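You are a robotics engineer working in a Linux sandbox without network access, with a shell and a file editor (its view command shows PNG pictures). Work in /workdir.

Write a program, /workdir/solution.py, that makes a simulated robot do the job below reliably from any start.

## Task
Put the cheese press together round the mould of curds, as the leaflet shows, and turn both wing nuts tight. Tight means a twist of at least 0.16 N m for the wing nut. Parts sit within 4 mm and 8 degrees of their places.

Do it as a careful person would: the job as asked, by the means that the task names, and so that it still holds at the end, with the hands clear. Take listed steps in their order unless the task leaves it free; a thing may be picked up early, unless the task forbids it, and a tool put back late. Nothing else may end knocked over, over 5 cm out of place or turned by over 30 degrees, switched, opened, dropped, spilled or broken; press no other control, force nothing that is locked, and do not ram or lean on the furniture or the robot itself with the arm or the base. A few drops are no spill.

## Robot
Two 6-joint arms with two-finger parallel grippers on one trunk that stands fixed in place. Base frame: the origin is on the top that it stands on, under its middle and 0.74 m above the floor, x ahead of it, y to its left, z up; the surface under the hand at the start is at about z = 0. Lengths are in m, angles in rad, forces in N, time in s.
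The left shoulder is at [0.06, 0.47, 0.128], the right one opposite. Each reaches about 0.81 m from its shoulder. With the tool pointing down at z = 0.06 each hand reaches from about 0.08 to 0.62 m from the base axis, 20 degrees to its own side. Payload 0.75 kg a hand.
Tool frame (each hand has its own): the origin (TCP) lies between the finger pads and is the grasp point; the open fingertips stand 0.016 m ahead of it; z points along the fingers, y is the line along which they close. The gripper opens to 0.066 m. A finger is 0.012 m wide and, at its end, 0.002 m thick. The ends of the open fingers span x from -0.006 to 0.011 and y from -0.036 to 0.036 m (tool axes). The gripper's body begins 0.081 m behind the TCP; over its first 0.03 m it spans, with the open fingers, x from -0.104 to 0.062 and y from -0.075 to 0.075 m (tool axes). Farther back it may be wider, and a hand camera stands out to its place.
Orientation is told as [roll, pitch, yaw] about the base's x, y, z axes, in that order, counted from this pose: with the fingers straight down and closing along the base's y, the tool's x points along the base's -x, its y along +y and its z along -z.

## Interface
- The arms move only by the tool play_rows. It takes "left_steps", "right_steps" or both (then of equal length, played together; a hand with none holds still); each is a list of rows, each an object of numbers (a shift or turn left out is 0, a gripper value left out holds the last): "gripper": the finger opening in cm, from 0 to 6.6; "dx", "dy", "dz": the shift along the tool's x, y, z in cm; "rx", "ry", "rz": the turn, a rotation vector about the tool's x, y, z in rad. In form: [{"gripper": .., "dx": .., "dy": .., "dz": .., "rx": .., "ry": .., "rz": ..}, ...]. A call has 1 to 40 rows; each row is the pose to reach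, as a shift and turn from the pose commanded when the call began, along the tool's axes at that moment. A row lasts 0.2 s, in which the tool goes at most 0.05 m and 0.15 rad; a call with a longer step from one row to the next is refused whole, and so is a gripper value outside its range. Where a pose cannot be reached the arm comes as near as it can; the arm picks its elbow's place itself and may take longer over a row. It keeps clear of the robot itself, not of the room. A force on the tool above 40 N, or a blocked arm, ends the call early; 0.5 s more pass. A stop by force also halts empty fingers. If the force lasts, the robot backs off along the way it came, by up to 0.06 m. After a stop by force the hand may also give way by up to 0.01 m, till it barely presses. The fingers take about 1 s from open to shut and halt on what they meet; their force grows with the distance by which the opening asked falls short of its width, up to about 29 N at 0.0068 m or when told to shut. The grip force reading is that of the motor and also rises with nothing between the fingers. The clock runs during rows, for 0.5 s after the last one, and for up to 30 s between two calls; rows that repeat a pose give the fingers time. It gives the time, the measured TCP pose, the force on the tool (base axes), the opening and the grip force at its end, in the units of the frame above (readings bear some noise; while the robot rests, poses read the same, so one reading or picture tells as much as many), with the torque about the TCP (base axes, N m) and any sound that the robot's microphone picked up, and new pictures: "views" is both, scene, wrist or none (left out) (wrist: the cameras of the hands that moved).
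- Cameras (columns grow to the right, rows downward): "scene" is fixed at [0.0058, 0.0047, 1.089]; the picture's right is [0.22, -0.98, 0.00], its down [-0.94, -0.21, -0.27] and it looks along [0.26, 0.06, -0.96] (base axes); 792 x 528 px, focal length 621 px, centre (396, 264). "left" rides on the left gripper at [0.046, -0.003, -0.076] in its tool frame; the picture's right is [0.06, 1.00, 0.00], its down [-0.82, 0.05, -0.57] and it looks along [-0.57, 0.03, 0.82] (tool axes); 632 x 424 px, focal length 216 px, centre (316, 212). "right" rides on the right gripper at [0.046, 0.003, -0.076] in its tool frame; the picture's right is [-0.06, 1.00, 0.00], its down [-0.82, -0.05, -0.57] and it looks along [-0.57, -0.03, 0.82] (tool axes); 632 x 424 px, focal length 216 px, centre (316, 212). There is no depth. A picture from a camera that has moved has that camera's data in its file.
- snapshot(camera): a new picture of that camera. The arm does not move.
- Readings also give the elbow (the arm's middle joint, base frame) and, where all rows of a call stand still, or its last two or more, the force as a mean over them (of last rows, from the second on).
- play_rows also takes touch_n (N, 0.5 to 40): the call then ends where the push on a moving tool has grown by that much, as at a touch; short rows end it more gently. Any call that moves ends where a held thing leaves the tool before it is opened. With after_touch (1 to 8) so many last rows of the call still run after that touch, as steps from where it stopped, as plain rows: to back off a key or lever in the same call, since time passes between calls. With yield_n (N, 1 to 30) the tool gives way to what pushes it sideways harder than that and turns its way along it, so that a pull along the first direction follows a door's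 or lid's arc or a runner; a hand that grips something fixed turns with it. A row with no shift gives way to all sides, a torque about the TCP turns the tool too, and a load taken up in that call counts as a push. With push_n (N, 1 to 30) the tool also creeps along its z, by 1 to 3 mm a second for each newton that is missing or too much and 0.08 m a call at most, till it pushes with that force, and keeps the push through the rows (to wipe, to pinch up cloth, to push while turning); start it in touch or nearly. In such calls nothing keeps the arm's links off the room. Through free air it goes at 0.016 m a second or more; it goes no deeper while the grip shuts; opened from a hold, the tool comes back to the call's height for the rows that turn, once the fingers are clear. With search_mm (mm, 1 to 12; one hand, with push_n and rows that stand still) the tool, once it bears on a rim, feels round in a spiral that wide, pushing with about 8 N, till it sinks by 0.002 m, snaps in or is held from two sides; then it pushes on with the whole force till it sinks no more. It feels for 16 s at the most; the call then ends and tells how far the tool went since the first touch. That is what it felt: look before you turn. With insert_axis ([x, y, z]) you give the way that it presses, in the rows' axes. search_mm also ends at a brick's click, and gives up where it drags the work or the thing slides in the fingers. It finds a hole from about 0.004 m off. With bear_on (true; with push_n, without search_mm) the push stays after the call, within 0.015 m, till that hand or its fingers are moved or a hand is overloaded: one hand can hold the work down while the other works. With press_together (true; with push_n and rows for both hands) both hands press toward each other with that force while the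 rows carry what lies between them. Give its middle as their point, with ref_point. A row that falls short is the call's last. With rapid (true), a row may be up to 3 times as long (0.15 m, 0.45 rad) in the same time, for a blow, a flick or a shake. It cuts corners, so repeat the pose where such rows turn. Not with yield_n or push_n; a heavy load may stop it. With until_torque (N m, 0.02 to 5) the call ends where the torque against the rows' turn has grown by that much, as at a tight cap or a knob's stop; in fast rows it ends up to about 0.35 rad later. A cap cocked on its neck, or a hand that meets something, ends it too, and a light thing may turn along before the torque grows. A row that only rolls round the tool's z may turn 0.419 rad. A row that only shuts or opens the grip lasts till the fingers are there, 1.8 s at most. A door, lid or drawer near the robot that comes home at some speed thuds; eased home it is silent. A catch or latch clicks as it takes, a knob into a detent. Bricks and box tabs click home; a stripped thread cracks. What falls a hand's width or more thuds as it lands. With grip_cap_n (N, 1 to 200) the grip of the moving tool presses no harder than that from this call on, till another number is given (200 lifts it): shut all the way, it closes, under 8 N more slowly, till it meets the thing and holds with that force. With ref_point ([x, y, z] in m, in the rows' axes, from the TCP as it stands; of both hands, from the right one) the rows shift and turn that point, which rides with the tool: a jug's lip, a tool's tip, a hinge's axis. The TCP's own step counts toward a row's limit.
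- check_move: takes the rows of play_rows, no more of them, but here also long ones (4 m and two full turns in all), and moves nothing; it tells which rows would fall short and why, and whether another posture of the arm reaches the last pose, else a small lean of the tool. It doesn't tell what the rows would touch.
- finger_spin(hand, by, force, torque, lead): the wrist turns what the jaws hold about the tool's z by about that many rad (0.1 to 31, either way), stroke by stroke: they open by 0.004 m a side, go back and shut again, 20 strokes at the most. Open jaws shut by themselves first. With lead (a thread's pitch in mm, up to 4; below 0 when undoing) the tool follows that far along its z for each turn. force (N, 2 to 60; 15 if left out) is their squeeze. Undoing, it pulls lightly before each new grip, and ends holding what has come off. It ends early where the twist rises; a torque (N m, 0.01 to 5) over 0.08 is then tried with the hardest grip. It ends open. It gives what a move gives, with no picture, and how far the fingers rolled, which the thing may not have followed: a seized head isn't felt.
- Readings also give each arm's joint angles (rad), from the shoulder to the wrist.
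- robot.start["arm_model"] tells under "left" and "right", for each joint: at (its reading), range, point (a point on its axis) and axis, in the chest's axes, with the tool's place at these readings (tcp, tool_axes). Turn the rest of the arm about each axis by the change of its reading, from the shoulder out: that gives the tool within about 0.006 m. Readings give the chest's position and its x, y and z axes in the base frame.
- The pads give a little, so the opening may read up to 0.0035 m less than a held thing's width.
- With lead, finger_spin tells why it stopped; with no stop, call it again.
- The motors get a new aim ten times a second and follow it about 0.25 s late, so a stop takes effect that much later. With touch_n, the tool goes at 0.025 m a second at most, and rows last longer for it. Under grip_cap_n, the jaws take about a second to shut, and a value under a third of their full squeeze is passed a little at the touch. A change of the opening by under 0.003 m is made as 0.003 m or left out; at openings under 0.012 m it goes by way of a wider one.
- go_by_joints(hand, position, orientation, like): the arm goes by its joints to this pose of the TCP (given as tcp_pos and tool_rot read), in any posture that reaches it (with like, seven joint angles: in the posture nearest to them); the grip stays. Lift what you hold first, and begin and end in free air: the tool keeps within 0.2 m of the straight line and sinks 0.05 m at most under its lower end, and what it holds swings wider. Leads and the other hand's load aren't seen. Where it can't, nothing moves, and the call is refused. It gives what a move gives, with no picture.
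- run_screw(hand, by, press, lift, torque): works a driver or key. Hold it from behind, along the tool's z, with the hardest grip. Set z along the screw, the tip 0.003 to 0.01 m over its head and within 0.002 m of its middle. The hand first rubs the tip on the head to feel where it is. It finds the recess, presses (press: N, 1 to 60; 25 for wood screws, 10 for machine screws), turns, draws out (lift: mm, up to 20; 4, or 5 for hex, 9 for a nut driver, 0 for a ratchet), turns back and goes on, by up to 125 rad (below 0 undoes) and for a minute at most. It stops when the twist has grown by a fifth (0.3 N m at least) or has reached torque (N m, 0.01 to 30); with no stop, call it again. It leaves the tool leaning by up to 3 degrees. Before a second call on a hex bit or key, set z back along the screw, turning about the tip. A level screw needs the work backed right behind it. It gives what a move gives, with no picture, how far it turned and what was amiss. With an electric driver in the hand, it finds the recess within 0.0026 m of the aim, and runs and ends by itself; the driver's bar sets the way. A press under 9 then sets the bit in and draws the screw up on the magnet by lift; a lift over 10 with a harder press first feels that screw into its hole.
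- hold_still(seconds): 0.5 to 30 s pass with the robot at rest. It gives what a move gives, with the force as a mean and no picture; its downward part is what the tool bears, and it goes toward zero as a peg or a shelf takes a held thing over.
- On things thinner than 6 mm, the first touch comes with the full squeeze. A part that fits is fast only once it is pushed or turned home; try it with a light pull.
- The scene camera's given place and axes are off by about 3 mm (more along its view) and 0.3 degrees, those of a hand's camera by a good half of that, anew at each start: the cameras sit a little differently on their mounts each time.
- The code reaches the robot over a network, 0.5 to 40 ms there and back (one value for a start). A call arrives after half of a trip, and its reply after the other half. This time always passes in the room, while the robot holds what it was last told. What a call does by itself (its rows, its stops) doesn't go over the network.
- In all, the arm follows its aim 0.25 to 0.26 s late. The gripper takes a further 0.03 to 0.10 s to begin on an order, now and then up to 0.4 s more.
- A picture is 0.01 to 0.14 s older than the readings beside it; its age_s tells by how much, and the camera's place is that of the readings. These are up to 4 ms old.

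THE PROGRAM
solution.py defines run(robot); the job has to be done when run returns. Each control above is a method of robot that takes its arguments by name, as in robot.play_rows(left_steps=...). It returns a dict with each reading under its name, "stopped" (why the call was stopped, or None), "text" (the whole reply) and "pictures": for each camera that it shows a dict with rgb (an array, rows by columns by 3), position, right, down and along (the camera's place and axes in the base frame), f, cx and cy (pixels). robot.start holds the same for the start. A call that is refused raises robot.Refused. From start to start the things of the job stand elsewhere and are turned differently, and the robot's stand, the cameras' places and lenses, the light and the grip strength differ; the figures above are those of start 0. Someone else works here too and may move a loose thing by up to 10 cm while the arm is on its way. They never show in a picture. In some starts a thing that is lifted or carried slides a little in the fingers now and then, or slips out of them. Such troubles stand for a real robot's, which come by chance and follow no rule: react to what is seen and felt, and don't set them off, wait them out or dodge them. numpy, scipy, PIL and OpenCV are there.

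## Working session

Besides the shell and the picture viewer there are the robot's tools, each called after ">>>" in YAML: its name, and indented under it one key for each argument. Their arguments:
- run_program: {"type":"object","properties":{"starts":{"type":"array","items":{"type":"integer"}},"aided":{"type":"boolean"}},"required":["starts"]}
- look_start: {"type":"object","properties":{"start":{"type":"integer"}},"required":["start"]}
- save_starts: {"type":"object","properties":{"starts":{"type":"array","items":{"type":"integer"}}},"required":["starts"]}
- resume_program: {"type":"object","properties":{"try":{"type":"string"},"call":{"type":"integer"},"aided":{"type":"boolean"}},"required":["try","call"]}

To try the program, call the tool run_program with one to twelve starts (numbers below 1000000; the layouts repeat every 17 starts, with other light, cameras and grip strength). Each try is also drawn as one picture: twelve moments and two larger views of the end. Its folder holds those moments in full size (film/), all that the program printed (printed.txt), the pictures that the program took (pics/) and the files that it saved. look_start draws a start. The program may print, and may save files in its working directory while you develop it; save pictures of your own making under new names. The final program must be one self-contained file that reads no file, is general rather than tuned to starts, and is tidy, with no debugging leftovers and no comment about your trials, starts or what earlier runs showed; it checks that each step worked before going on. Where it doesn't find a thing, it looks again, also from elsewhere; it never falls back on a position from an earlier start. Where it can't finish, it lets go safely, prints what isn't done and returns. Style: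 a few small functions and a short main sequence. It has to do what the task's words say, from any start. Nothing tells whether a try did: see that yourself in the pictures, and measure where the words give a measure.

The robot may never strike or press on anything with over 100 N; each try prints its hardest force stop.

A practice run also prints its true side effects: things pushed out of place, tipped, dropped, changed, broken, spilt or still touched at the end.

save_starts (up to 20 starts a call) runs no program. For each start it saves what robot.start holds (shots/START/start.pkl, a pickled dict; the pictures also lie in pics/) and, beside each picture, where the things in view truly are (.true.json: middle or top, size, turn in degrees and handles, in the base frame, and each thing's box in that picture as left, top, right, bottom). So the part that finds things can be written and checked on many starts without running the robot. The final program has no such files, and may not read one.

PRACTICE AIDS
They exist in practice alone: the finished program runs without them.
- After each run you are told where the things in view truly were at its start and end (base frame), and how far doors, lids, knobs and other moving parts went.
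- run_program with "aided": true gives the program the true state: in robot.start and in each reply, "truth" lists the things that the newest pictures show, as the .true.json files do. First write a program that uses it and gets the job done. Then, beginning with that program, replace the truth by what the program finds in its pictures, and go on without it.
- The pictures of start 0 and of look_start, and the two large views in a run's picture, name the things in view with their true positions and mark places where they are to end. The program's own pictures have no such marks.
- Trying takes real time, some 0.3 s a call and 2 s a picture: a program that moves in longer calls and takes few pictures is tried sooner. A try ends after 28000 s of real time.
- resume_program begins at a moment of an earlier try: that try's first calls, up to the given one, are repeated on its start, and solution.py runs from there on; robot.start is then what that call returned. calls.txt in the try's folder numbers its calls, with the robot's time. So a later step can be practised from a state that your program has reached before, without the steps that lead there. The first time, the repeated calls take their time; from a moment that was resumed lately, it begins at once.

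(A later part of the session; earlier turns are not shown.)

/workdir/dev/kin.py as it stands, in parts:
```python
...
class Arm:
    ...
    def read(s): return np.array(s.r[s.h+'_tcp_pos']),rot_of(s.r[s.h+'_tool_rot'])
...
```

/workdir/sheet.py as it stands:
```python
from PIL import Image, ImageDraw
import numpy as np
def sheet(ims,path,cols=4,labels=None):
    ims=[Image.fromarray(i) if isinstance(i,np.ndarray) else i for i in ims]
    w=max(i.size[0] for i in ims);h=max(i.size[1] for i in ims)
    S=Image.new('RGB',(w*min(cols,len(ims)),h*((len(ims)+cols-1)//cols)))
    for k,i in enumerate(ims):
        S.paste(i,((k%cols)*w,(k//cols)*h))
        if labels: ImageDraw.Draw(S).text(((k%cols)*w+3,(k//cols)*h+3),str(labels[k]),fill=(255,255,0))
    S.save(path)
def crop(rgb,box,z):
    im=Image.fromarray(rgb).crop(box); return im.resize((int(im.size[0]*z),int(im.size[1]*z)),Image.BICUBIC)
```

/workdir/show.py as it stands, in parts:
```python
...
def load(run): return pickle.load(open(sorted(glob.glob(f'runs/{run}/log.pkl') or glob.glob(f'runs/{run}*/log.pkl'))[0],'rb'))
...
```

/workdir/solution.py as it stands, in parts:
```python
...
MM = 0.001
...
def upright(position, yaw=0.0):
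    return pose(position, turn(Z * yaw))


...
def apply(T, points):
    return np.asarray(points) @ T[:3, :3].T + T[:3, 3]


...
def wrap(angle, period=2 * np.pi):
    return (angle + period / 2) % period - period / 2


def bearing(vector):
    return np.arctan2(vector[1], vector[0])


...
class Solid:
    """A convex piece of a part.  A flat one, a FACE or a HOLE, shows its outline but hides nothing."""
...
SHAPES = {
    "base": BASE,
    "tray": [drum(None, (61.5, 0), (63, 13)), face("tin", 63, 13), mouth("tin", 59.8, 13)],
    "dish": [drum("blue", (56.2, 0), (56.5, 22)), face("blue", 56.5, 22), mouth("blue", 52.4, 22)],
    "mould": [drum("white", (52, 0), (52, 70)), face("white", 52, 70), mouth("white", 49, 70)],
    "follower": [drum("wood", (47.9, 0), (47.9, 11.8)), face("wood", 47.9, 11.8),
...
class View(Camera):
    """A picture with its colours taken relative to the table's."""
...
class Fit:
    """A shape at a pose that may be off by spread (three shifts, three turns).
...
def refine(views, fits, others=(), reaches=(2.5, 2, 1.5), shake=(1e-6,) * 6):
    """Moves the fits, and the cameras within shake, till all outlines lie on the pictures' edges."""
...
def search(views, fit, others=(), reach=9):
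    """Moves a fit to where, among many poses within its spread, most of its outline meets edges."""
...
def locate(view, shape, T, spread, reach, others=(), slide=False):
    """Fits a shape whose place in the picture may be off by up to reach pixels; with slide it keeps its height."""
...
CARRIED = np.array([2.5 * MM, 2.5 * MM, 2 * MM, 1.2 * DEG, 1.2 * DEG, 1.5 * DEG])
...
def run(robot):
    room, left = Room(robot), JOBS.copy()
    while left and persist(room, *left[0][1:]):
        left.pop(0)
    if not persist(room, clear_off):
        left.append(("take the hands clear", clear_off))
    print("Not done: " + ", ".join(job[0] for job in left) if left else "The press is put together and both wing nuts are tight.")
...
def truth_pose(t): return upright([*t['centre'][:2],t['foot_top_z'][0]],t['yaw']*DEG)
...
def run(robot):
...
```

View /workdir/v/s.png

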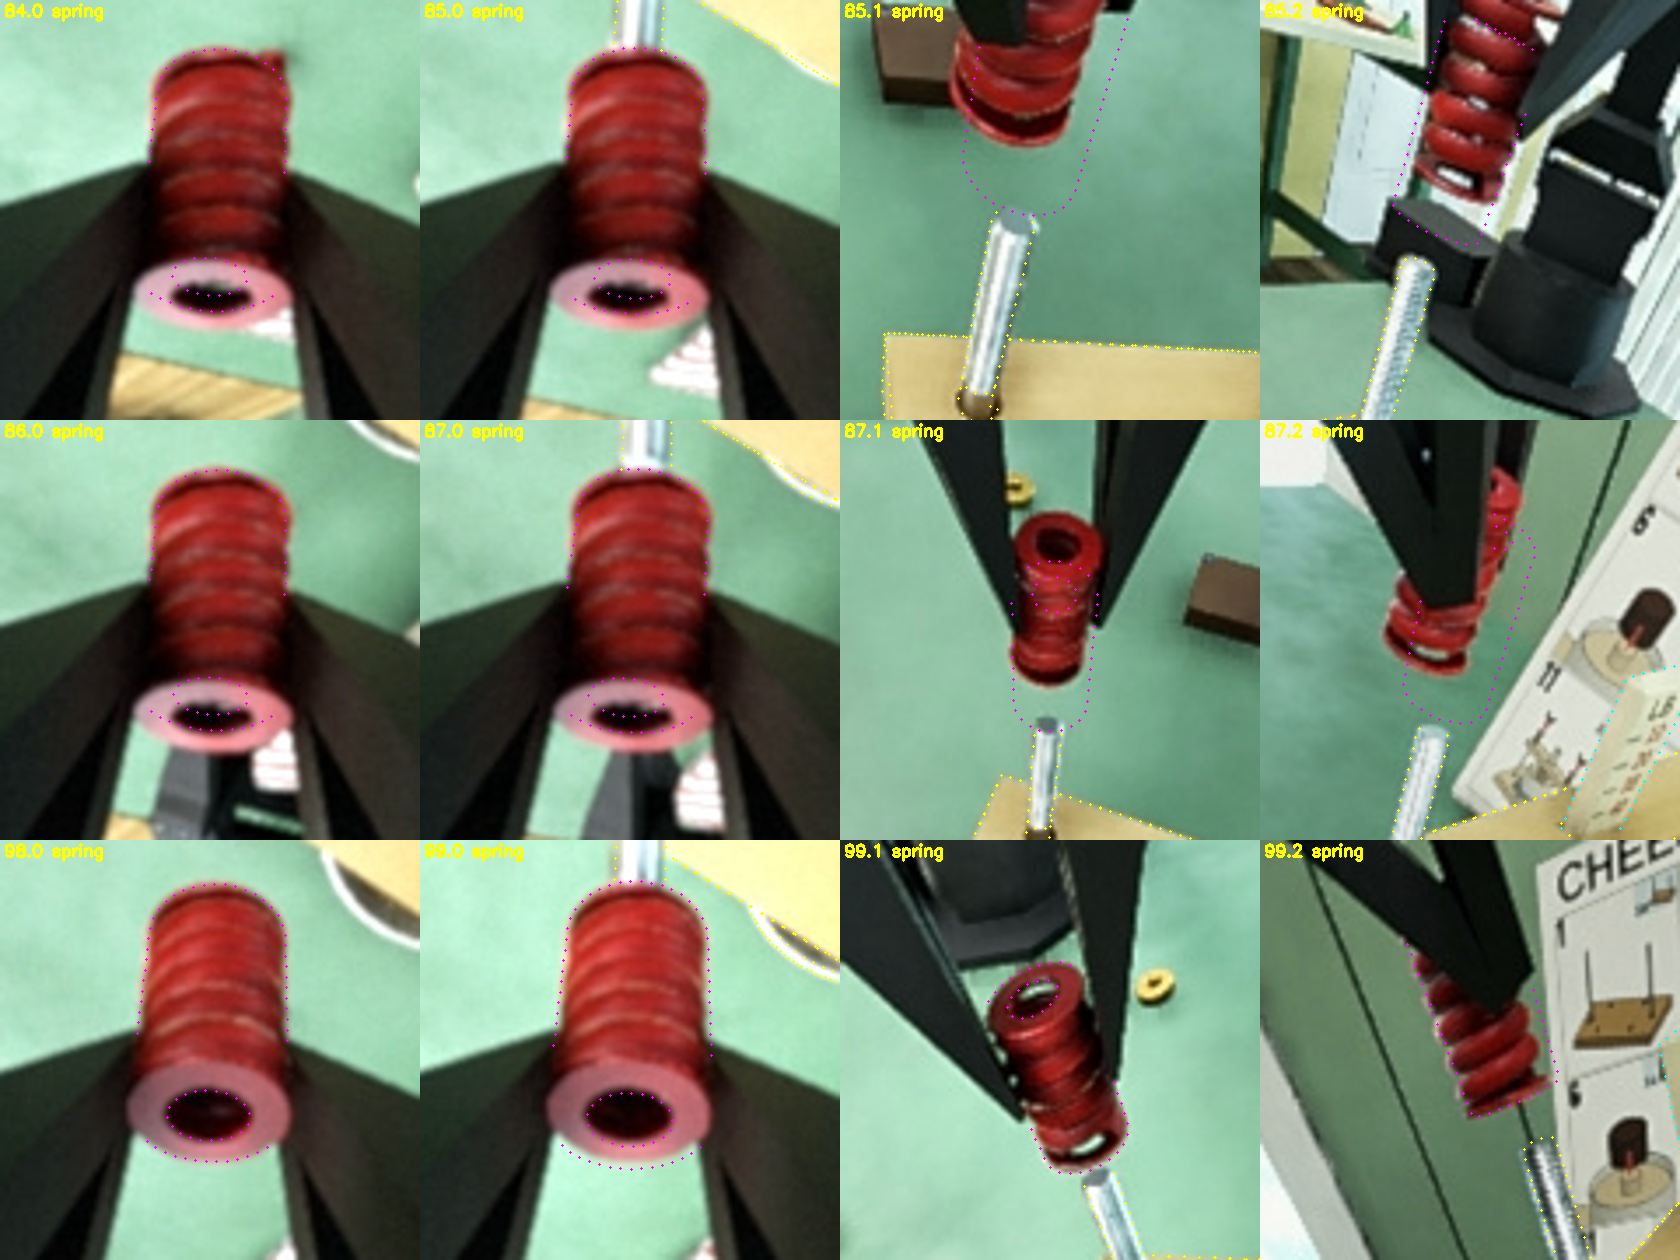

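```bash
cd /workdir && cat t40.py | head -20; cat > t42.py <<'E'
from solution import *
import sys,glob
from multiprocessing import Pool
def view_of(e):
    v=View(dict(f=e['f'],cx=e['centre'][0]+.5,cy=e['centre'][1]+.5,rgb=cv2.imdecode(e['image'],1)),e['camera'],table=e['table'])
    v.front=[([Solid(c/MM,col,h) for c,col,h in sh],T) for sh,T in e['front']]
    return v
def err(e,kind,T):
    tr=e['truth']; B=[t for n,t in tr if n=='base']; C=[t for n,t in tr if n==kind]
    if not B or not C: return np.full(3,np.nan)
    base=e['fits'][0][2]; t=min(C,key=lambda t:norm(np.array(t['centre'])-T[:3,3])); B=truth_pose(B[0]); B[2,3]=0
    if abs(wrap(bearing(B[:,0])-bearing(base[:,0])))>1.5: B=B@upright([0,0,0],np.pi)
    h=max(s.corners[:,2].max() for s in SHAPES[kind])
    return (apply(inv(base)@T,[0,0,h/2])-apply(inv(B),t['centre']))*1e3
def in_all(views,shape,T,others):
    fit=Fit(shape,T,CARRIED); search(views,fit,others); return refine(views,[fit],others)
def job(run):
    L=pickle.load(open(run+'/log.pkl','rb')); out=[]; sups=[]
    for i,e in enumerate(L):
        if e['tag']!='measure': continue
        views=[view_of(v) for v in e['views']]; kind,G,T=e['fits'][-1]
        others=[(SHAPES[k],T_) for k,G_,T_ in e['fits'][:-1]]+[(SHAPES[k],T_) for k,T_ in e['others']]
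        f0=in_all(views,SHAPES[kind],G,others); sups.append((kind,f0.support,norm(err(e,kind,f0.T))))
        if f0.support>.65: continue
        fs=[in_all(views,SHAPES[kind],locate(v,SHAPES[kind],G,CARRIED,28,others).T,others) for v in views]
        out.append('%s [%d] %s first %.2f %s | %s'%(run[5:],i,kind,f0.support,err(e,kind,f0.T).round(1),'  '.join('%.2f %s'%(f.support,err(e,kind,f.T).round(1)) for f in fs)))
    return out,sups
if __name__=='__main__':
    S=[]
    for o,s in Pool(2).imap(job,['runs/051_start%d'%s for s in(57,51,53,54)]): print('\n'.join(o),flush=True); S+=s
    for k in SHAPES: print(k,np.sort([s for kk,s,_ in S if kk==k]))
E
time python t42.py
```

```text
from t2 import *
from sheet import *
import glob
def view_of(v):
    im=cv2.imdecode(v['image'],1); w=View(dict(rgb=im,f=v['f'],cx=v['centre'][0]+.5,cy=v['centre'][1]+.5),v['camera'],(),v['table'])
    w.front=[([Solid(c/MM,col,fl) for c,col,fl in sh],T) for sh,T in v['front']]; return w
if __name__=='__main__':
  ims=[];lab=[]
  for f in sorted(glob.glob('runs/050_*/log.pkl')):
    for e in pickle.load(open(f,'rb')):
        if e['tag']!='shot' or e['views'][0]['f']>400: continue
        v=view_of(e['views'][0]); T=e['fits'][0][1]; eye=unit(apply(inv(T),v.T[:3,3])-[0,0,.017])
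        end=34*(eye[2]>0); eye=unit(apply(inv(T),v.T[:3,3])-[0,0,end*MM])
        if abs(eye[2])<.35: continue
        L=[np.median(sample(v.light,v.project(apply(T,ring(r,end)*MM))[0][None])) for r in (6,11,17)]
        fit=refine([v],[Fit([mouth('dark wood',13.7,end)],T,SEATED)])
        c=apply(T,[0,0,.017]); p,d=v.project(c); h=int(.04*v.f/d)
        ims.append(crop(v.image.astype(np.uint8),(int(p[0]-h),int(p[1]-h),int(p[0]+h),int(p[1]+h)),80/h)); lab.append('%s %.2f\n%.2f %.2f s%.2f'%('top' if end else 'SOCKET',eye[2],L[0]/L[2],L[1]/L[2],fit.support))
  sheet(ims,'v/a.png',10,lab)
051_start57 [85] spring first 0.52 [-2.7  4.3 -5.9] | 0.52 [-2.6  4.2 -5.8]  0.66 [-0.2 -1.1  0.4]  0.45 [ 4.2 -3.3  4.9]
051_start57 [87] spring first 0.44 [-3.2  5.3 -6.4] | 0.44 [-2.9  5.3 -6.2]  0.39 [ 1.7 -8.3 -5.6]  0.30 [-10.9  -9.8  -5.4]
051_start57 [89] spring first 0.42 [-3.6  6.7 -6.9] | 0.41 [-3.6  6.7 -6.9]  0.33 [-1.7 -8.6 -3.8]  0.50 [-0.5  0.5  0.1]
051_start57 [91] spring first 0.43 [-2.1  5.3 -6.3] | 0.44 [-2.3  5.  -6.2]  0.41 [ 6.3 -6.1 -5.9]  0.38 [-4.4 -9.7 -5.9]
051_start57 [99] spring first 0.48 [-0.3  1.5  0.4] | 0.49 [-0.3  1.5  0.4]  0.39 [ 0.9 -1.5 -1.3]  0.50 [-0.3  1.5  0.4]
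051_start57 [100] spring first 0.64 [ 0.2 -0.3  0.7] | 0.83 [-0.6  1.1 -2.3]  0.38 [-11.7  -7.4  -2.8]
051_start57 [106] spring first 0.61 [0.4 0.8 0.7] | 0.56 [ 0.   4.1 -2.7]  0.64 [0.4 0.9 0.7]
051_start51 [66] block first 0.63 [ 1.6 -0.3  1. ] | 0.27 [10.8  3.  13.8]  0.63 [ 1.6 -0.3  1. ]  0.64 [ 1.6 -0.3  1. ]
051_start51 [89] spring first 0.61 [0.9 0.3 0. ] | 0.62 [0.9 0.3 0. ]  0.44 [ 2.3  5.1 -5.4]  0.61 [0.9 0.3 0. ]
051_start51 [90] spring first 0.56 [0.6 0.5 0. ] | 0.67 [0.9 0.9 0.6]  0.39 [-3.9 10.  -1.9]
051_start51 [96] spring first 0.62 [ 0.4 -0.2  1.5] | 0.70 [ 0.4 -0.4  1.4]  0.51 [ 0.8 -0.5  5.8]
051_start51 [114] collar first 0.64 [ 1.5 -1.2  0.6] | 0.50 [ 1.2 -2.3 -6.3]  0.64 [ 1.7 -0.7  1.1]
051_start51 [137] nut first 0.45 [1.7 1.6 6.2] | 0.53 [ 6.4 -0.5  0.7]  0.48 [3.  4.8 4.4]  0.35 [20.8 11.  18.2]
051_start51 [139] nut first 0.53 [14.6  1.5 -1.9] | 0.77 [ 10.2 -13.9   2.9]  0.51 [ -9.4  -2.2 -17.6]
051_start51 [141] nut first 0.58 [ 8.9  7.7 -6. ] | 0.61 [11.4  1.5 -6.3]  0.46 [ 6.8 11.3 -5.8]
051_start53 [59] block first 0.48 [ 0.1 -1.   0.3] | 0.49 [-0.1 -0.8  0.4]  0.48 [-0.9 -0.3 -0.6]  0.45 [ 0.1 -0.4  0.5]

base []
tray [0.69 0.69 0.73 0.73 0.76 0.83 0.84 0.85]
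dish [0.7  0.79 0.81 0.81 0.84 0.85 0.86 0.88]
mould [0.65 0.69 0.71 0.75 0.77 0.78 0.79 0.81 0.82 0.83 0.83 0.83 0.85 0.86 0.91 0.91]
follower [0.66 0.7  0.7  0.73 0.74 0.74 0.77 0.81 0.87 0.88]
block [0.48 0.63 0.71 0.75 0.77 0.8  0.88 0.89]
bar [0.8  0.82 0.88 0.92 0.94 0.97 0.97 0.98]
gauge [0.84 0.87 0.88 0.88 0.9  0.92 0.92 0.96]
spring [0.42 0.43 0.44 0.48 0.52 0.56 0.61 0.61 0.62 0.64 0.69 0.7  0.72 0.75 0.78 0.81 0.85 0.86 0.87 0.92]
collar [0.64 0.68 0.69 0.73 0.74 0.75 0.77 0.77 0.79 0.81 0.86 0.87 0.87 0.87 0.87 0.88 0.88]
nut [0.45 0.53 0.58 0.74 0.76 0.77 0.79 0.81 0.81 0.82 0.87]
real	0m19.801s
user	0m38.474s
sys	0m0.277s
```

```bash
cd /workdir && python - <<'E'
import glob,re,numpy as np
for f in sorted(glob.glob('runs/0[345][0-9]_start*/all.txt')):
    if int(f[5:8])<37: continue
    L=open(f).read().split('\n')
    for i,l in enumerate(L):
        m=re.search(r'\[(\d+)\] in hand (\w+): moved \[(.*?)\] sup (\S+)',l)
        if m:
            v=np.array(m[3].split(),float)
            if np.linalg.norm(v[:3])>3.5:
                nx=[x for x in L[i:i+25] if ' views ' in x][:1]; be=[x for x in L[i:i+25] if 'believed' in x][:1]
                print(f[5:-8],m[1],m[2],v.round(1),m[4],'|',(nx[0].split('moved')[0][-18:]+nx[0].split('moved')[1][:22]) if nx else '', be[0][11:] if be else '')
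E
grep -v '^\.' runs/051_start51/all.txt | sed -n '/^## nut/,/^== start_nuts/p' | grep -v -E 'pull|rolled' | cut -c1-170 | head -60
```

```text
037_start0 45 mould [ 0.2 -3.3 -4.4  1.3 -0.   0.4] 0.31/0.10 | mou 0.77/0.73/620  [ 3.06 -1.04 -1.49 -2  [  4.   -0.2  64.2  -3.2   2.1 -45.6] true [  3.    0.1  59.  137.  -25. ]
037_start0 134 nut [ 3.1 -2.8  0.8 -1.1 -0.3  0.3] 0.61/0.51 | nut 0.86/0.76/155  [-5.13  2.88 -0.68  0  [ 85.8   3.8 206.2   1.3  -1.8 -75.6] true [ 87.3   3.5 205.  228.  -75. ]
037_start11 51 mould [ 1.2 -2.9 -2.4 -1.7 -1.8  1.1] 0.67/0.56 | mou 0.90/0.89/600  [ 0.24 -0.31 -0.56 -0  [ -1.7  -0.9  62.6   0.2  -1.1 -29.7] true [ -1.3  -1.5  61.  133.  -43. ]
037_start11 143 nut [-1.1 -2.1  3.4 -2.1  1.4  0.1] 0.86/0.76 | nut 0.79/0.77/176  [ 1.75  2.92 -3.1   2  [ 86.3   2.3 203.5   2.1   0.6 -14.4] true [ 86.4   3.1 202.  225.  -14. ]
037_start15 39 dish [ 4.3  0.8 -2.1 -1.  -2.3 -3.4] 0.71/0.53 | dis 0.86/0.82/412  [-4.01  0.81  4.52  0  [-0.7 -4.3 56.5  0.6  2.4 30.2] true [-0.7 -3.1 52.  82.  33. ]
037_start15 122 nut [ 2.2 -2.   4.9 -0.6 -3.2 -0.5] 0.59/0.52 | nut 0.77/0.72/175  [-1.13 -0.06 -5.25 -1  [-88.7  -2.4 203.8  -1.2   1.3  44.1] true [-90.3  -0.9 202.  227.   44. ]
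037_start15 132 nut [-0.5 -1.3  5.3 -1.7 -0.6 -0.8] 0.77/0.68 | nut 0.89/0.82/178  [ 0.9   1.78 -3.   -0  [ 88.6   1.3 205.8  -0.4   0.9 -32.8] true [ 89.2   2.3 204.  228.  -34. ]
037_start2 134 nut [-0.7  0.3  3.6  0.6  1.5  0.1] 0.82/0.74 | nut 0.70/0.65/176  [ 1.88 -1.72 -1.14  2  [-87.2  -1.9 207.2   2.8  -0.6  30.3] true [-86.1  -0.5 205.  229.   30. ]
037_start4 42 dish [-1.1 -0.5 -5.4  0.3  1.1 -0.2] 0.79/0.70 | dis 0.83/0.76/521  [ 0.75  0.49 -0.32 -0  [ 0.   0.4 53.9 -0.   1.6 14.7] true [  1.  -0.  52.  77. -83.]
037_start4 127 nut [-1.  -0.8  3.9 -2.5  2.6  0.7] 0.77/0.73 | nut 0.83/0.82/174  [ 2.12  2.37 -1.6   2  [ 88.3   0.1 205.5   2.5   0.5 -14.7] true [ 88.9   1.5 204.  228.  -14. ]
037_start4 137 nut [-2.2  1.5  2.6  2.   2.8  0.4] 0.84/0.73 | nut 0.83/0.80/184  [ 2.14 -0.8  -2.7  -1  [-90.1   0.9 207.   -1.   -2.8  60.4] true [-90.4   0.1 206.  230.   61. ]
037_start6 34 tray [-1.1  4.   0.  -0.4  0.5  0.6] 0.50/0.21 | tra 0.68/0.66/522  [-0.11  0.6  -0.12  1  [-0.3 -0.7 48.1 -0.1  1.1 45. ] true [ 0.1 -1.  46.  62.  -7. ]
037_start6 48 mould [ 2.7 -2.4 -3.7  2.6 -1.5  2.6] 0.39/0.22 | mou 0.90/0.87/610  [ 0.92 -4.07 -2.21 -2  [  0.2   3.1  61.4   2.6  -3.  -45.1] true [  1.9   1.1  56.  134.   45. ]
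037_start6 51 mould [-4.1 -2.5 -2.2 -0.4  2.   1.1] 0.58/0.45 | mou 0.89/0.87/478  [-1.89 -3.58 -1.77 -3  [  3.1   3.5  61.6  -0.6  -3.4 -45.1] true [  2.9   1.2  56.  135.   47. ]
037_start6 88 spring [ 2.1 -3.8 -4.4 -2.5 -1.6 -3.8] 0.73/0.71 | spr 0.47/0.39/150  [ 0.18 -0.34  0.47 -0  [ 88.8  -0.9 208.7   0.3  -0.4   0.2] true [ 92.4  -6.2 212.  243.  -18. ]
037_start6 92 spring [-2.   3.8  4.3  4.8  2.2  2.2] 0.81/0.71 | spr 0.63/0.59/131  [ 0.47 -0.52 -0.08 -0  [ 86.2  -1.  207.7   1.2  -0.5   0.4] true [ 87.1  -0.4 208.  238.  -17. ]
037_start6 115 collar [ 3.   2.7 -1.4  1.5 -1.4  1.9] 0.84/0.77 |  col 0.40/0.34/90  [-3.55  1.68 -0.98 -1  [-84.8   7.1 210.4  -0.8  -0.4  59.9] true [-85.4   4.5 212.  222.   29. ]
037_start6 132 nut [-0.6 -0.3  6.1 -1.5  2.  -0.2] 0.73/0.69 | nut 0.70/0.58/158  [ 1.26  1.45  0.4  -0  [-87.2  -0.9 207.8   0.1  -0.6 -89.3] true [-88.4  -2.  203.  227.  -90. ]
037_start6 142 nut [-1.6 -2.6  3.  -3.3  1.7 -0.4] 0.85/0.73 | nut 0.67/0.60/230  [ 0.88  1.51 -2.37 -0  [ 88.8  -3.4 204.6   0.8   0.4 -74.6] true [ 89.   -4.4 201.  226.  -75. ]
037_start9 110 collar [ 1.8  3.2 -1.6  1.5 -1.6  0.1] 0.84/0.74 |  col 0.68/0.54/82  [-0.87 -4.48  1.39 -1  [-85.9   4.8 208.8  -1.2  -1.1 -60. ] true [-85.5   5.4 208.  217.   -4. ]
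037_start9 139 nut [-1.5 -1.   3.6  1.2 -2.3 -0.5] 0.78/0.63 | nut 0.66/0.62/197  [ 1.38  1.8  -3.01 -0  [-90.5  -1.7 204.1  -1.4  -0.3  13.9] true [-91.3  -1.3 203.  227.   14. ]
038_start1 51 mould [-1.7  2.4 -2.3  1.9  1.1 -0.8] 0.65/0.60 | mou 0.78/0.73/312  [-0.64 -0.71  1.24 -0  [ 0.7  0.4 63.4 -0.7  0.9 -0.2] true [ -0.2   1.   60.  133.   52. ]
038_start1 107 collar [ 2.8  1.6 -2.   2.8 -1.6 -1.8] 0.87/0.79 | col 0.74/0.72/152  [ 1.   -0.25  0.29  2  [ 88.5   2.3 208.7   1.8   0.7  59.9] true [ 88.3   1.9 209.  217.   76. ]
038_start1 114 collar [ 3.6 -3.1 -0.3 -0.8 -0.6  2. ] 0.83/0.78 | col 0.76/0.71/189  [ 2.16 -2.73 -0.12  0  [-85.3   1.3 206.6   1.   -0.8  30.1] true [-85.9   1.6 207.  215.   56. ]
038_start1 129 nut [-1.2 -0.3  4.4  0.   2.1 -0.8] 0.78/0.75 | nut 0.75/0.72/160  [-0.07  1.41  0.94  0  [ 86.6   0.2 208.    1.2   0.6  89.9] true [ 89.1  -0.2 208.  230.  -90. ]
038_start1 140 nut [-0.5 -0.3  4.9  2.6 -3.   0.8] 0.69/0.65 | nut 0.84/0.83/191  [ 0.87 -0.37  1.14 -0  [-88.3   1.4 211.   -0.5   0.7 -74.4] true [-88.1   2.  210.  232.  -75. ]
038_start10 53 mould [ 3.4 -4.5 -2.8  1.  -0.6  3.6] 0.35/0.19 | mou 0.81/0.78/576  [ 2.   -3.38 -2.82 -3  [  2.8  -4.   61.5  -2.5   3.3 -44.9] true [  2.1  -1.9  55.  136.  -76. ]
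038_start10 67 block [-0.9  4.6  0.8  1.5 -0.1 -1.2] 0.58/0.44 | blo 0.54/0.48/451  [ 0.73  0.02  1.21 -1  [ -0.4   0.1 127.2   0.2   1.6   0.1] true [  0.   0. 127. 162.  20.]
038_start10 128 collar [ 1.2  2.6 -6.9  1.6 -2.4 -2.4] 0.42/0.38 | col 0.73/0.69/239  [-0.31  1.35  0.94 -0  [-89.    1.8 209.8  -0.    0.6 -14.5] true [-88.3   1.8 210.  218.   -3. ]
038_start10 144 nut [-0.8  0.9  3.8  1.6  2.3  0.4] 0.82/0.81 | nut 0.74/0.68/203  [ 1.1  -0.47  1.04  0  [-88.5   0.5 208.1  -0.5  -0.3  89.3] true [-88.5  -0.1 208.  230.  -90. ]
038_start10 154 nut [-0.7  0.4  3.6  1.   2.4  0.2] 0.86/0.77 | nut 0.80/0.78/154  [ 0.32 -0.75  0.58 -0  [ 88.1  -2.4 209.5   0.3   0.2 -76. ] true [ 88.3  -2.1 209.  231.  -75. ]
038_start17 61 mould [-1.9 -5.6 -4.8  1.   2.7  4.9] 0.36/0.13 | mou 0.87/0.85/663  [ 3.5  -2.11 -2.09 -2  [  4.7  -0.   61.6  -3.8   2.3 -60. ] true [  3.    1.1  57.  135.  -39. ]
038_start17 91 gauge [-0.4 -2.5 -2.5 -2.4  0.4 -0.1] 0.97/0.96 | gau 0.92/0.85/188  [ 0.22  0.76  1.28 -0  [  0.1   1.7 163.5   0.4   0.1   0.3] true [  0.9   2.  162.  230.   -1. ]
038_start17 153 nut [-0.3  0.4  3.5  1.8  0.6  0.2] 0.90/0.84 | nut 0.76/0.70/193  [ 1.06 -1.32 -2.94 -0  [-88.3  -2.7 205.3   0.1   1.2  75.1] true [-87.9  -2.9 204.  227.   75. ]
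038_start22 122 nut [ 1.4 -1.9  3.3  1.8 -0.5  0.8] 0.87/0.84 | nut 0.80/0.78/198  [ 0.74 -2.85 -2.39 -1  [-86.3  -0.1 204.9  -1.5   0.3  31.1] true [-87.  -1. 204. 227.  31.]
038_start22 132 nut [-0.4 -0.7  4.1  2.7 -0.4 -0.5] 0.79/0.74 | nut 0.81/0.76/176  [ 1.31  2.31 -3.07 -0  [ 84.8   1.8 204.6  -0.8   1.1 -29.6] true [ 85.2   1.5 203.  227.  -30. ]
038_start23 54 follower [ 0.6  0.1 -5.1  0.2 -0.6 -3.7] 0.88/0.86 | fol 0.76/0.73/293  [ 0.88 -0.25  0.77  0  [ -2.9   0.2 118.6  -0.5  -0.3  -0.1] true [ -2.   -0.1 117.  148.  -48. ]
038_start23 101 collar [ 3.6  2.9 -2.1  2.8 -0.9  1.1] 0.82/0.78 |  col 0.86/0.76/76  [ 2.36 -2.06 -3.25 -1  [-91.1   1.3 206.6  -0.1  -2.1  44.6] true [-90.   -1.7 209.  217.   13. ]
038_start3 35 tray [ 0.5 -1.1 -3.9 -1.5 -0.2  0.6] 0.58/0.32 | tra 0.79/0.73/673  [-0.03  0.68 -0.8   0  [-0.  -0.6 46.2  0.1  0.8 59.9] true [  0.   0.  44.  60. -38.]
038_start3 134 nut [-0.7  2.4  4.4  2.   0.5  0.4] 0.89/0.80 | nut 0.82/0.76/189  [-0.16  0.78  2.84  0  [ 88.5  -0.7 209.5  -0.3   0.9  75.6] true [ 88.1  -0.3 209.  231.   76. ]
038_start7 42 dish [ 2.2  2.7 -4.9 -0.2 -1.7  0.1] 0.64/0.53 | dis 0.82/0.72/439  [-2.36 -1.16  3.02 -0  [ 1.5 -1.7 54.  -0.3  4.  -0.2] true [  1.1  -2.   50.   80.  -69. ]
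038_start7 77 gauge [-8.1 -2.1 -0.5  2.2  3.6  2.3] 0.42/0.17 | gau 0.86/0.81/111  [ 0.89  5.    2.03  0  [ -5.2   1.  163.    1.   -0.6  -1.2] true [ -5.    0.8 162.  231.    1. ]
038_start7 135 nut [-1.8 -2.6  4.9  3.  -1.4  0.5] 0.75/0.66 | nut 0.81/0.74/204  [-0.11 -1.66  1.79 -0  [ 88.8  -1.6 209.5  -1.2  -0.1 -45.3] true [ 89.7  -1.5 209.  231.  -45. ]
038_start7 145 nut [ 3.7 -4.2 -1.4  2.5 -0.3 -0.2] 0.66/0.51 | nut 0.86/0.83/198  [-0.69 -1.56  1.01  1  [-88.6   0.5 209.3   1.2   1.2  30.1] true [-88.   -0.8 209.  231.   31. ]
038_start8 32 tray [ 1.7  6.6  1.6  0.8  2.7 -1.5] 0.46/0.23 | tra 0.62/0.58/709  [-1.02 -0.47 -2.34 -0  [ 1.2 -0.1 43.7 -1.1 -0.6 14.9] true [  1.    0.2  43.   58.  -90. ]
038_start8 74 gauge [-1.4 -3.3  0.1 -1.1  0.6  0. ] 0.98/0.96 | gau 0.93/0.87/217  [0.52 1.74 0.06 0.91   [ -0.2  -1.4 161.    0.    0.9   0.5] true [ -0.8  -1.1 161.  229.    0. ]
038_start8 133 nut [-0.2  1.1  4.2  6.  -0.3 -0.6] 0.78/0.74 | nut 0.58/0.55/183  [ 1.62  1.52 -1.24 -0  [ 88.7  -0.7 209.1   1.3   0.2  88.4] true [ 89.7  -2.  205.  231.   87. ]
038_start8 151 nut [-1.8 -1.4  5.   3.6 -2.2  0. ] 0.78/0.75 | nut 0.74/0.70/176  [-1.74 -0.77  1.99 -0  [-90.1  -0.2 211.8  -0.8  -1.   74.8] true [-89.9  -0.2 211.  233.   74. ]
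043_start35 45 mould [-2.5  3.5 -8.7  3.2 -1.7 -0.6] 0.33/0.16 | mou 0.80/0.79/370  [-2.83  3.66 -6.1   2  [  4.5   3.1  56.8  -1.8  -3.2 -14.9] true [  3.7   1.7  51.  130.   37. ]
043_start36 143 nut [-1.3  1.6  6.   0.1  0.1  0.1] 0.84/0.74 | nut 0.67/0.56/170  [ 0.31 -1.92 -1.53 -0  [-88.2  -0.7 207.2  -0.5   0.4  30.4] true [-88.1   0.6 204.  226.   30. ]
043_start36 157 nut [-0.3 -1.   3.8  1.  -1.2  0.1] 0.82/0.77 | nut 0.72/0.70/171  [ 0.86  1.1   0.49 -0  [ 90.5   0.6 209.2  -0.1  -2.  -45.5] true [ 90.1   1.9 206.  229.  -45. ]
043_start38 125 nut [-1.3 -1.9  4.5 -2.1  1.8  0.5] 0.81/0.76 | nut 0.76/0.70/171  [ 3.17  2.16 -2.65  1  [ 87.3   1.2 204.8   2.3  -2.6 -14.4] true [ 88.6  -0.6 203.  227.  -15. ]
043_start38 135 nut [ 0.3 -0.5  3.7 -1.7 -2.2 -0.5] 0.87/0.84 | nut 0.85/0.81/174  [-0.33 -0.53 -2.64  1  [-88.9  -0.2 205.7   0.8   2.9  60.3] true [-88.6   0.6 204.  228.   60. ]
043_start42 76 gauge [-0.4 -3.6 -0.2 -2.4 -0.2  0.7] 1.00/1.00 | gau 0.85/0.69/202  [ 0.83  1.87 -0.26  0  [  0.2  -0.4 160.1  -0.4   0.4   0.6] true [ -2.   -0.3 163.  231.    0. ]
043_start42 123 nut [-0.9 -0.7  4.1  3.2 -0.8  0.3] 0.80/0.74 | nut 0.80/0.74/193  [ 1.16  1.4   0.22 -1  [ 89.3   0.  209.5  -0.2  -1.1 -89.8] true [ 89.6   0.5 209.  231.  -90. ]
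043_start43 140 nut [-0.1  0.3  3.8 -1.4  1.8 -0.4] 0.88/0.82 | nut 0.85/0.80/237  [ 1.13  0.1  -2.82  1  [-92.   -2.  206.7   1.4   0.9  29.7] true [-92.6  -1.5 206.  229.   30. ]
043_start44 65 bar [ 2.   0.8 -4.4  1.6 -4.2  0.2] 0.89/0.80 | bar 0.88/0.76/545  [-2.05 -0.61  0.59 -1  [ -1.8   0.3 209.    1.    1.2   0.2] true [ -1.   -0.1 206.  231.    1. ]
043_start44 72 gauge [-0.1 -4.   2.  -2.6  0.3 -0.3] 0.93/0.90 | gau 0.81/0.68/170  [ 0.05  1.29  0.84 -0  [  0.8   2.2 162.7  -0.2   0.5  -0. ] true [  0.9   1.1 162.  230.    0. ]
043_start44 88 spring [ 0.2 -0.2 -5.4  0.2  0.   4. ] 0.90/0.85 |  spr 0.68/0.52/64  [-0.59  0.6  -0.22  0  [ 86.4  -0.2 209.1  -0.   -1.2  75.3] true [ 87.3  -0.9 208.  239.  -64. ]
043_start44 122 nut [-0.2  0.8  4.1 -3.  -0.9 -0.7] 0.79/0.70 | nut 0.79/0.69/192  [-0.   -0.73  1.25  1  [-88.6  -0.1 208.9   0.9  -1.9 -45.5] true [-87.6  -1.3 208.  230.  -45. ]
043_start44 132 nut [-0.6  1.1  4.1  1.5  1.1 -0.8] 0.86/0.85 | nut 0.72/0.64/170  [-0.37 -0.31 -1.23  3  [ 88.7  -1.1 207.2   2.8  -2.3 -30.1] true [ 90.4  -1.8 204.  227.  -30. ]
043_start45 79 gauge [ 1.2 -2.2  2.8 -2.2 -0.7 -1. ] 0.96/0.93 | gau 0.82/0.65/201  [-1.43  1.35  1.76  0  [ -1.7   1.9 160.6   0.   -0.9   0. ] true [ -1.5   1.3 159.  227.    0. ]
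043_start46 135 nut [ 0.3 -1.1  3.9  0.9  1.3 -0.1] 0.84/0.76 | nut 0.84/0.78/201  [ 0.26 -0.77 -2.14 -0  [-89.3  -0.4 203.8   0.9  -0.  -14.8] true [-89.   -0.6 202.  225.  -14. ]
043_start47 69 bar [ 0.1  0.6 -4.2  4.1 -0.1  0.2] 0.76/0.61 | bar 0.96/0.94/558  [ 0.11 -0.03  0.38  0  [ -0.7   0.2 207.2   0.5  -0.3  -0.1] true [ -1.  -0. 206. 227.   0.]
043_start47 76 gauge [ 1.1  2.6  2.5 -1.2 -0.8  1.8] 0.97/0.96 | gau 0.89/0.86/195  [-0.68 -1.67 -1.56  1  [ -0.1  -0.2 160.4   2.1   0.3  -1.9] true [  1.   0. 159. 228.  -2.]
043_start47 101 collar [-0.3 -0.7 -3.8  0.2 -0.3 -1.4] 0.55/0.48 | col 0.83/0.72/186  [ 0.35  1.73  0.41  1  [ 86.8  -0.4 207.7   0.7  -0.3  15.2] true [ 87.1  -1.  207.  216.  -36. ]
043_start47 139 nut [-0.9 -0.8  5.2 -1.9  1.4  0. ] 0.84/0.80 | nut 0.74/0.68/193  [ 0.6   1.86  0.54  0  [ 88.2  -1.  209.9   0.   -0.4 -30. ] true [ 87.1   0.  204.  228.  -30. ]
043_start48 85 gauge [ 0.2  0.4  3.8 -1.3 -0.   0. ] 0.98/0.98 | gau 0.93/0.91/179  [-0.34 -0.82  1.76  1  [  0.2   0.7 163.8   1.    0.1  -1.2] true [ -0.1   1.  162.  230.    0. ]
043_start48 117 collar [ 0.6  1.1 -5.   2.7 -1.7 -1.7] 0.79/0.72 | col 0.78/0.76/217  [-0.55 -1.03  2.53 -1  [ 91.5  -1.7 211.9  -2.2   1.1 -60.1] true [ 91.   -2.9 211.  221.  -49. ]
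043_start48 132 nut [-1.1  1.9  6.4 -0.7  1.1  0.7] 0.84/0.81 | nut 0.76/0.59/191  [-0.13 -2.15 -4.3   0  [-87.3  -1.3 204.7   0.8   0.3  30.1] true [-87.7   0.3 203.  226.   30. ]
043_start49 80 gauge [ 3.6 -0.1  0.1 -0.3 -2.8  2.2] 0.89/0.89 | gau 0.84/0.77/194  [-1.65  0.07  1.57  0  [ -0.4   2.5 161.2  -0.3  -1.4  -0.7] true [ -0.2   2.  160.  228.   -1. ]
043_start49 127 nut [ 3.8 -4.1  2.2 -0.8 -0.  -0.8] 0.51/0.44 | nut 0.82/0.75/154  [ 0.14 -1.21  2.08  0  [ 87.8  -0.2 210.9  -0.6  -1.4  43.7] true [ 89.4  -1.2 210.  232.   44. ]
043_start50 123 nut [-1.2 -1.9  3.7 -2.4  2.   0.1] 0.74/0.68 | nut 0.78/0.75/177  [-1.42  0.57  1.75  0  [-86.3   0.3 209.2   0.2  -0.9 -29.3] true [-88.   -0.5 209.  231.  -29. ]
043_start50 133 nut [ 2.7 -3.   2.4  0.4 -0.5 -0.8] 0.59/0.51 | nut 0.75/0.69/199  [ 0.08 -0.98  0.31  0  [ 89.1   1.5 208.8  -0.9  -0.3  45.3] true [ 89.    2.6 208.  230.   46. ]
045_start42 38 nut [ 0.6  1.7  3.4  4.5  0.8 -4.2] 0.76/0.70 | nut 0.66/0.59/193  [ 0.32  0.82 -1.07 -2  [ 89.9  -0.6 208.7  -2.7  -2.5  54.8] true [ 91.   0. 204. 229.  51.]
051_start51 58 follower [-4.   2.9  0.3  1.4  0.7  3. ] 0.79/0.73 | fol 0.73/0.70/335  [ 3.28  0.12  0.25  0  [ -3.7  -0.4 118.4   0.2   0.6  -2.1] true [ -4.   -0.1 118.  149.   24. ]
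051_start51 113 collar [ 0.5 -2.5  3.7 -1.1  1.1  3.9] 0.94/0.86 |  col 0.68/0.47/82  [-0.5  -0.96 -1.14  0  [-87.8   0.3 208.3   2.7   0.7 -74.8] true [-89.1   1.9 208.  217.    1. ]
051_start51 136 nut [-1.4  6.   2.9  7.9 -4.2 -5.5] 0.68/0.47 | nut 0.45/0.40/218  [ 1.26 -0.33  1.36  0  [ 85.9   1.3 209.6  -0.5   0.3 -47. ] true [ 84.6  -0.7 203.  226.  -61. ]
051_start51 138 nut [-3.7  0.2 -5.4 -3.   0.4 -3.6] 0.58/0.52 |  nut 0.53/0.38/80  [ 2.73 -3.92 -0.63  0  [ 92.4   7.5 207.6  -3.8  -1.1 -48.1] true [ 80.6   0.9 210.  234.  -61. ]
051_start51 150 nut [-0.4  0.4  5.2 -2.  -1.5  0.2] 0.89/0.87 | nut 0.62/0.58/174  [-1.07  0.67  0.64 -1  [-87.   -1.  208.7  -0.1  -1.  -29.5] true [-89.4  -0.7 203.  226.  -30. ]
051_start52 109 bar [ 0.6  3.6  0.9 -1.   0.1  0.2] 0.60/0.55 | bar 0.89/0.82/359  [ 0.78  0.4   0.4   0  [ -0.6  -0.4 208.2  -0.2   0.7   0.1] true [ -1.   -0.2 207.  229.   -1. ]
051_start53 139 nut [-1.8 -2.2  3.2 -0.1  1.8  0.7] 0.74/0.58 | nut 0.81/0.79/186  [-0.17 -0.33 -0.01 -0  [-89.9   1.1 208.3   0.4  -0.6 -45. ] true [-91.    1.8 208.  230.  -45. ]
051_start54 124 nut [-0.1 -0.5  3.5  1.3  1.4  0.5] 0.88/0.75 | nut 0.79/0.76/169  [ 0.76 -1.29 -2.13 -2  [-89.   -0.5 205.6  -0.3   1.8  89.9] true [-87.3  -1.  204.  228.  -89. ]
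051_start56 73 block [ 0.2 -0.  -5.7 -0.3 -1.5  1.3] 0.72/0.67 | blo 0.58/0.50/326  [-0.03  0.14  0.48 -0  [  1.5   1.9 126.3  -0.7   0.3 -30.2] true [  2.   1. 122. 156. -11.]
051_start57 75 gauge [-0.9 -4.1  1.5 -2.8  0.7 -0.5] 0.99/0.97 | gau 0.85/0.71/215  [0.17 2.63 1.57 0.93   [  2.   -3.9 162.   -0.1   1.3   0.2] true [  2.2  -2.9 161.  229.    1. ]
051_start57 84 spring [ 3.  -6.3 -3.8 -1.6 -2.   0.7] 0.70/0.57 | spr 0.53/0.38/157  [ 0.24  0.11  0.18 -1  [ 88.3  -1.7 207.3  -1.3  -1.6   0.1] true [ 90.5  -6.3 213.  244.  -14. ]
051_start57 146 nut [-1.  -0.3  3.4 -0.8  3.2  0.7] 0.80/0.70 | nut 0.76/0.66/180  [ 1.38  0.39 -0.19  0  [-91.3   0.6 208.8  -0.2   0.9   0.5] true [-92.   1. 208. 231.   0.]
051_start60 54 follower [ 1.3 -3.3 -0.6 -0.7 -1.6 -0.1] 0.35/0.31 | fol 0.66/0.56/639  [ 1.38 -0.85  0.68  1  [ -2.   -1.3 115.1   0.7   1.4 -14.1] true [ -2.4  -1.5 113.  147.  -31. ]
051_start61 91 bar [ 2.8 -0.1 -7.  -0.3 -0.4  0. ] 0.84/0.70 | bar 0.90/0.74/492  [-5.16  1.26  3.13  0  [ -4.5   1.  212.8  -3.4  -0.9  -0.4] true [ -5.   -0.3 206.  239.    0. ]
051_start63 30 tray [-0.9  1.2 -3.4 -0.5  0.1  4.1] 0.48/0.37 | tra 0.75/0.69/540  [-2.36  0.71 -1.    1  [ 2.1 -0.4 45.7  0.1  1.  15.3] true [ 1.1 -0.9 44.  60.  56. ]
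## nut right cost 15.3 pick [-68.   0.  -0.] put [-30.   0.  -0.] RELAY
== nut call 1007 cpu 263
## nut right cost 9.5 pick [-48.  -0.  50.] put [-90.  27. -40.] RELAY
== nut call 1051 cpu 296
## nut left cost 2.1 pick [-44.   0.   0.] put [-8.  0.  0.] 
[133] pick nut: moved [ 0.34  0.15  0.34  0.36 -0.02  0.36] sup 0.72/0.47 n 103
   believed [ 89.3  -0.9 208.3  -0.1   1.6 -45.6] true [ 89.4  -0.9 207.  230.  -45. ]
   peck [0. 0.] left 6.0 [ 3.1 -5.1 11.7]
   peck [1.8 0. ] left 6.7 [-10.9   8.8   4. ]
   peck [0.9  1.56] left 7.4 [-7.7  0.6 13.4]
   peck [-0.9   1.56] left 7.7 [-6.7  3.4 11.6]
   peck [-1.8  0. ] left 8.2 [-12.3  10.5   6.5]
   peck [-0.9  -1.56] left 10.6 [-5.6 -3.1  6.2]
   peck [ 0.9  -1.56] left 8.4 [-5.8 -2.1 13. ]
[136] in hand nut: moved [-1.38  6.01  2.87  7.89 -4.17 -5.53] sup 0.68/0.47 n 106
[137] 3 views bas 0.79/0.72/709 tra 0.78/0.67/338 dis 0.71/0.59/146 mou 0.82/0.72/274 fol 0.00/0.00/0 blo 0.60/0.32/30 bar 0.86/0.56/524 gau 0.90/0.81/105 spr 0.87/0.82/5
   believed [ 85.9   1.3 209.6  -0.5   0.3 -47. ] true [ 84.6  -0.7 203.  226.  -61. ]
   peck [0. 0.] left 9.6 [-7.7  6.3  8.6]
   peck [1.8 0. ] left 9.1 [-9.   6.1 13.8]
   peck [0.9  1.56] left 8.4 [-6.7  5.  14.7]
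   peck [-0.9   1.56] left 8.6 [-6.7  6.7  5.7]
   peck [-1.8  0. ] left 8.6 [-9.5  6.8 12.1]
   peck [-0.9  -1.56] left 8.2 [-8.2  4.4 16.7]
   peck [ 0.9  -1.56] left 7.7 [-7.2  1.7 15.7]
[139] 2 views bas 0.88/0.85/463 tra 0.83/0.66/216 dis 0.54/0.51/83 mou 0.77/0.65/175 fol 0.00/0.00/0 blo 0.63/0.28/37 bar 0.94/0.93/422 gau 0.97/0.96/106 spr 0.62/0.23/34
   believed [ 92.4   7.5 207.6  -3.8  -1.1 -48.1] true [ 80.6   0.9 210.  234.  -61. ]
   peck [0. 0.] left 8.0 [-7.4  0.9  8.6]
   peck [1.8 0. ] left 2.2 [-6.  -2.  15.6]
   peck [0.9  1.56] left 2.6 [-11.2   5.5  11.8]
   peck [-0.9   1.56] left 3.0 [-13.9  14.2   5.9]
   peck [-1.8  0. ] left 3.3 [-9.7  3.7 19.7]
   peck [-0.9  -1.56] left 2.7 [-10.7   6.3  15.8]
   peck [ 0.9  -1.56] left 2.4 [-13.4  10.7  14.1]
[141] 2 views bas 0.88/0.84/499 tra 0.71/0.60/117 dis 0.58/0.43/213 mou 0.85/0.76/181 fol 0.00/0.00/0 blo 0.63/0.33/27 bar 0.92/0.91/375 gau 0.92/0.90/123 spr 0.70/0.63/4
   believed [ 91.8  10.1 209.8   0.2  -2.1 -45.4] true [ 76.6   0.2 215.  240.  -62. ]
   peck [0. 0.] left 0.5 [-14.1   4.9  15.3]
   peck [1.8 0. ] left 2.7 [-6.6 -2.5  6.4]
   peck [0.9  1.56] left 0.2 [-13.4   7.1  10.9]
   peck [-0.9   1.56] left -0.0 [-14.2   6.3   7.7]
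   peck [-1.8  0. ] left 0.6 [-12.2   5.2  12.1]
   peck [-0.9  -1.56] left 2.1 [-6.3 -4.7  5.8]
== nut call 1872 cpu 340
## nut right cost 9.9 pick [48. -0. 50.] put [-84.  27. -40.] RELAY
== nut call 1909 cpu 356
## nut left cost 2.5 pick [-20.   0.   0.] put [-5.  0.  0.] 
   believed [-87.   -1.  208.7  -0.1  -1.  -29.5] true [-89.4  -0.7 203.  226.  -30. ]
   peck [0. 0.] left 10.8 [ 3.1 -7.9  9.8]
   peck [1.8 0. ] left 10.3 [ 3.1 -5.3  6.7]
   peck [0.9  1.56] left 9.3 [-7.3  4.   4.3]
== nut call 2017 cpu 369
== start_nuts call 2017 cpu 369
```

```bash
cd /workdir && python show.py 051_start51 4 134z60 135z60 136z60 137z60 138z60 139z60 141.12z60
```

```text
(no output)
```

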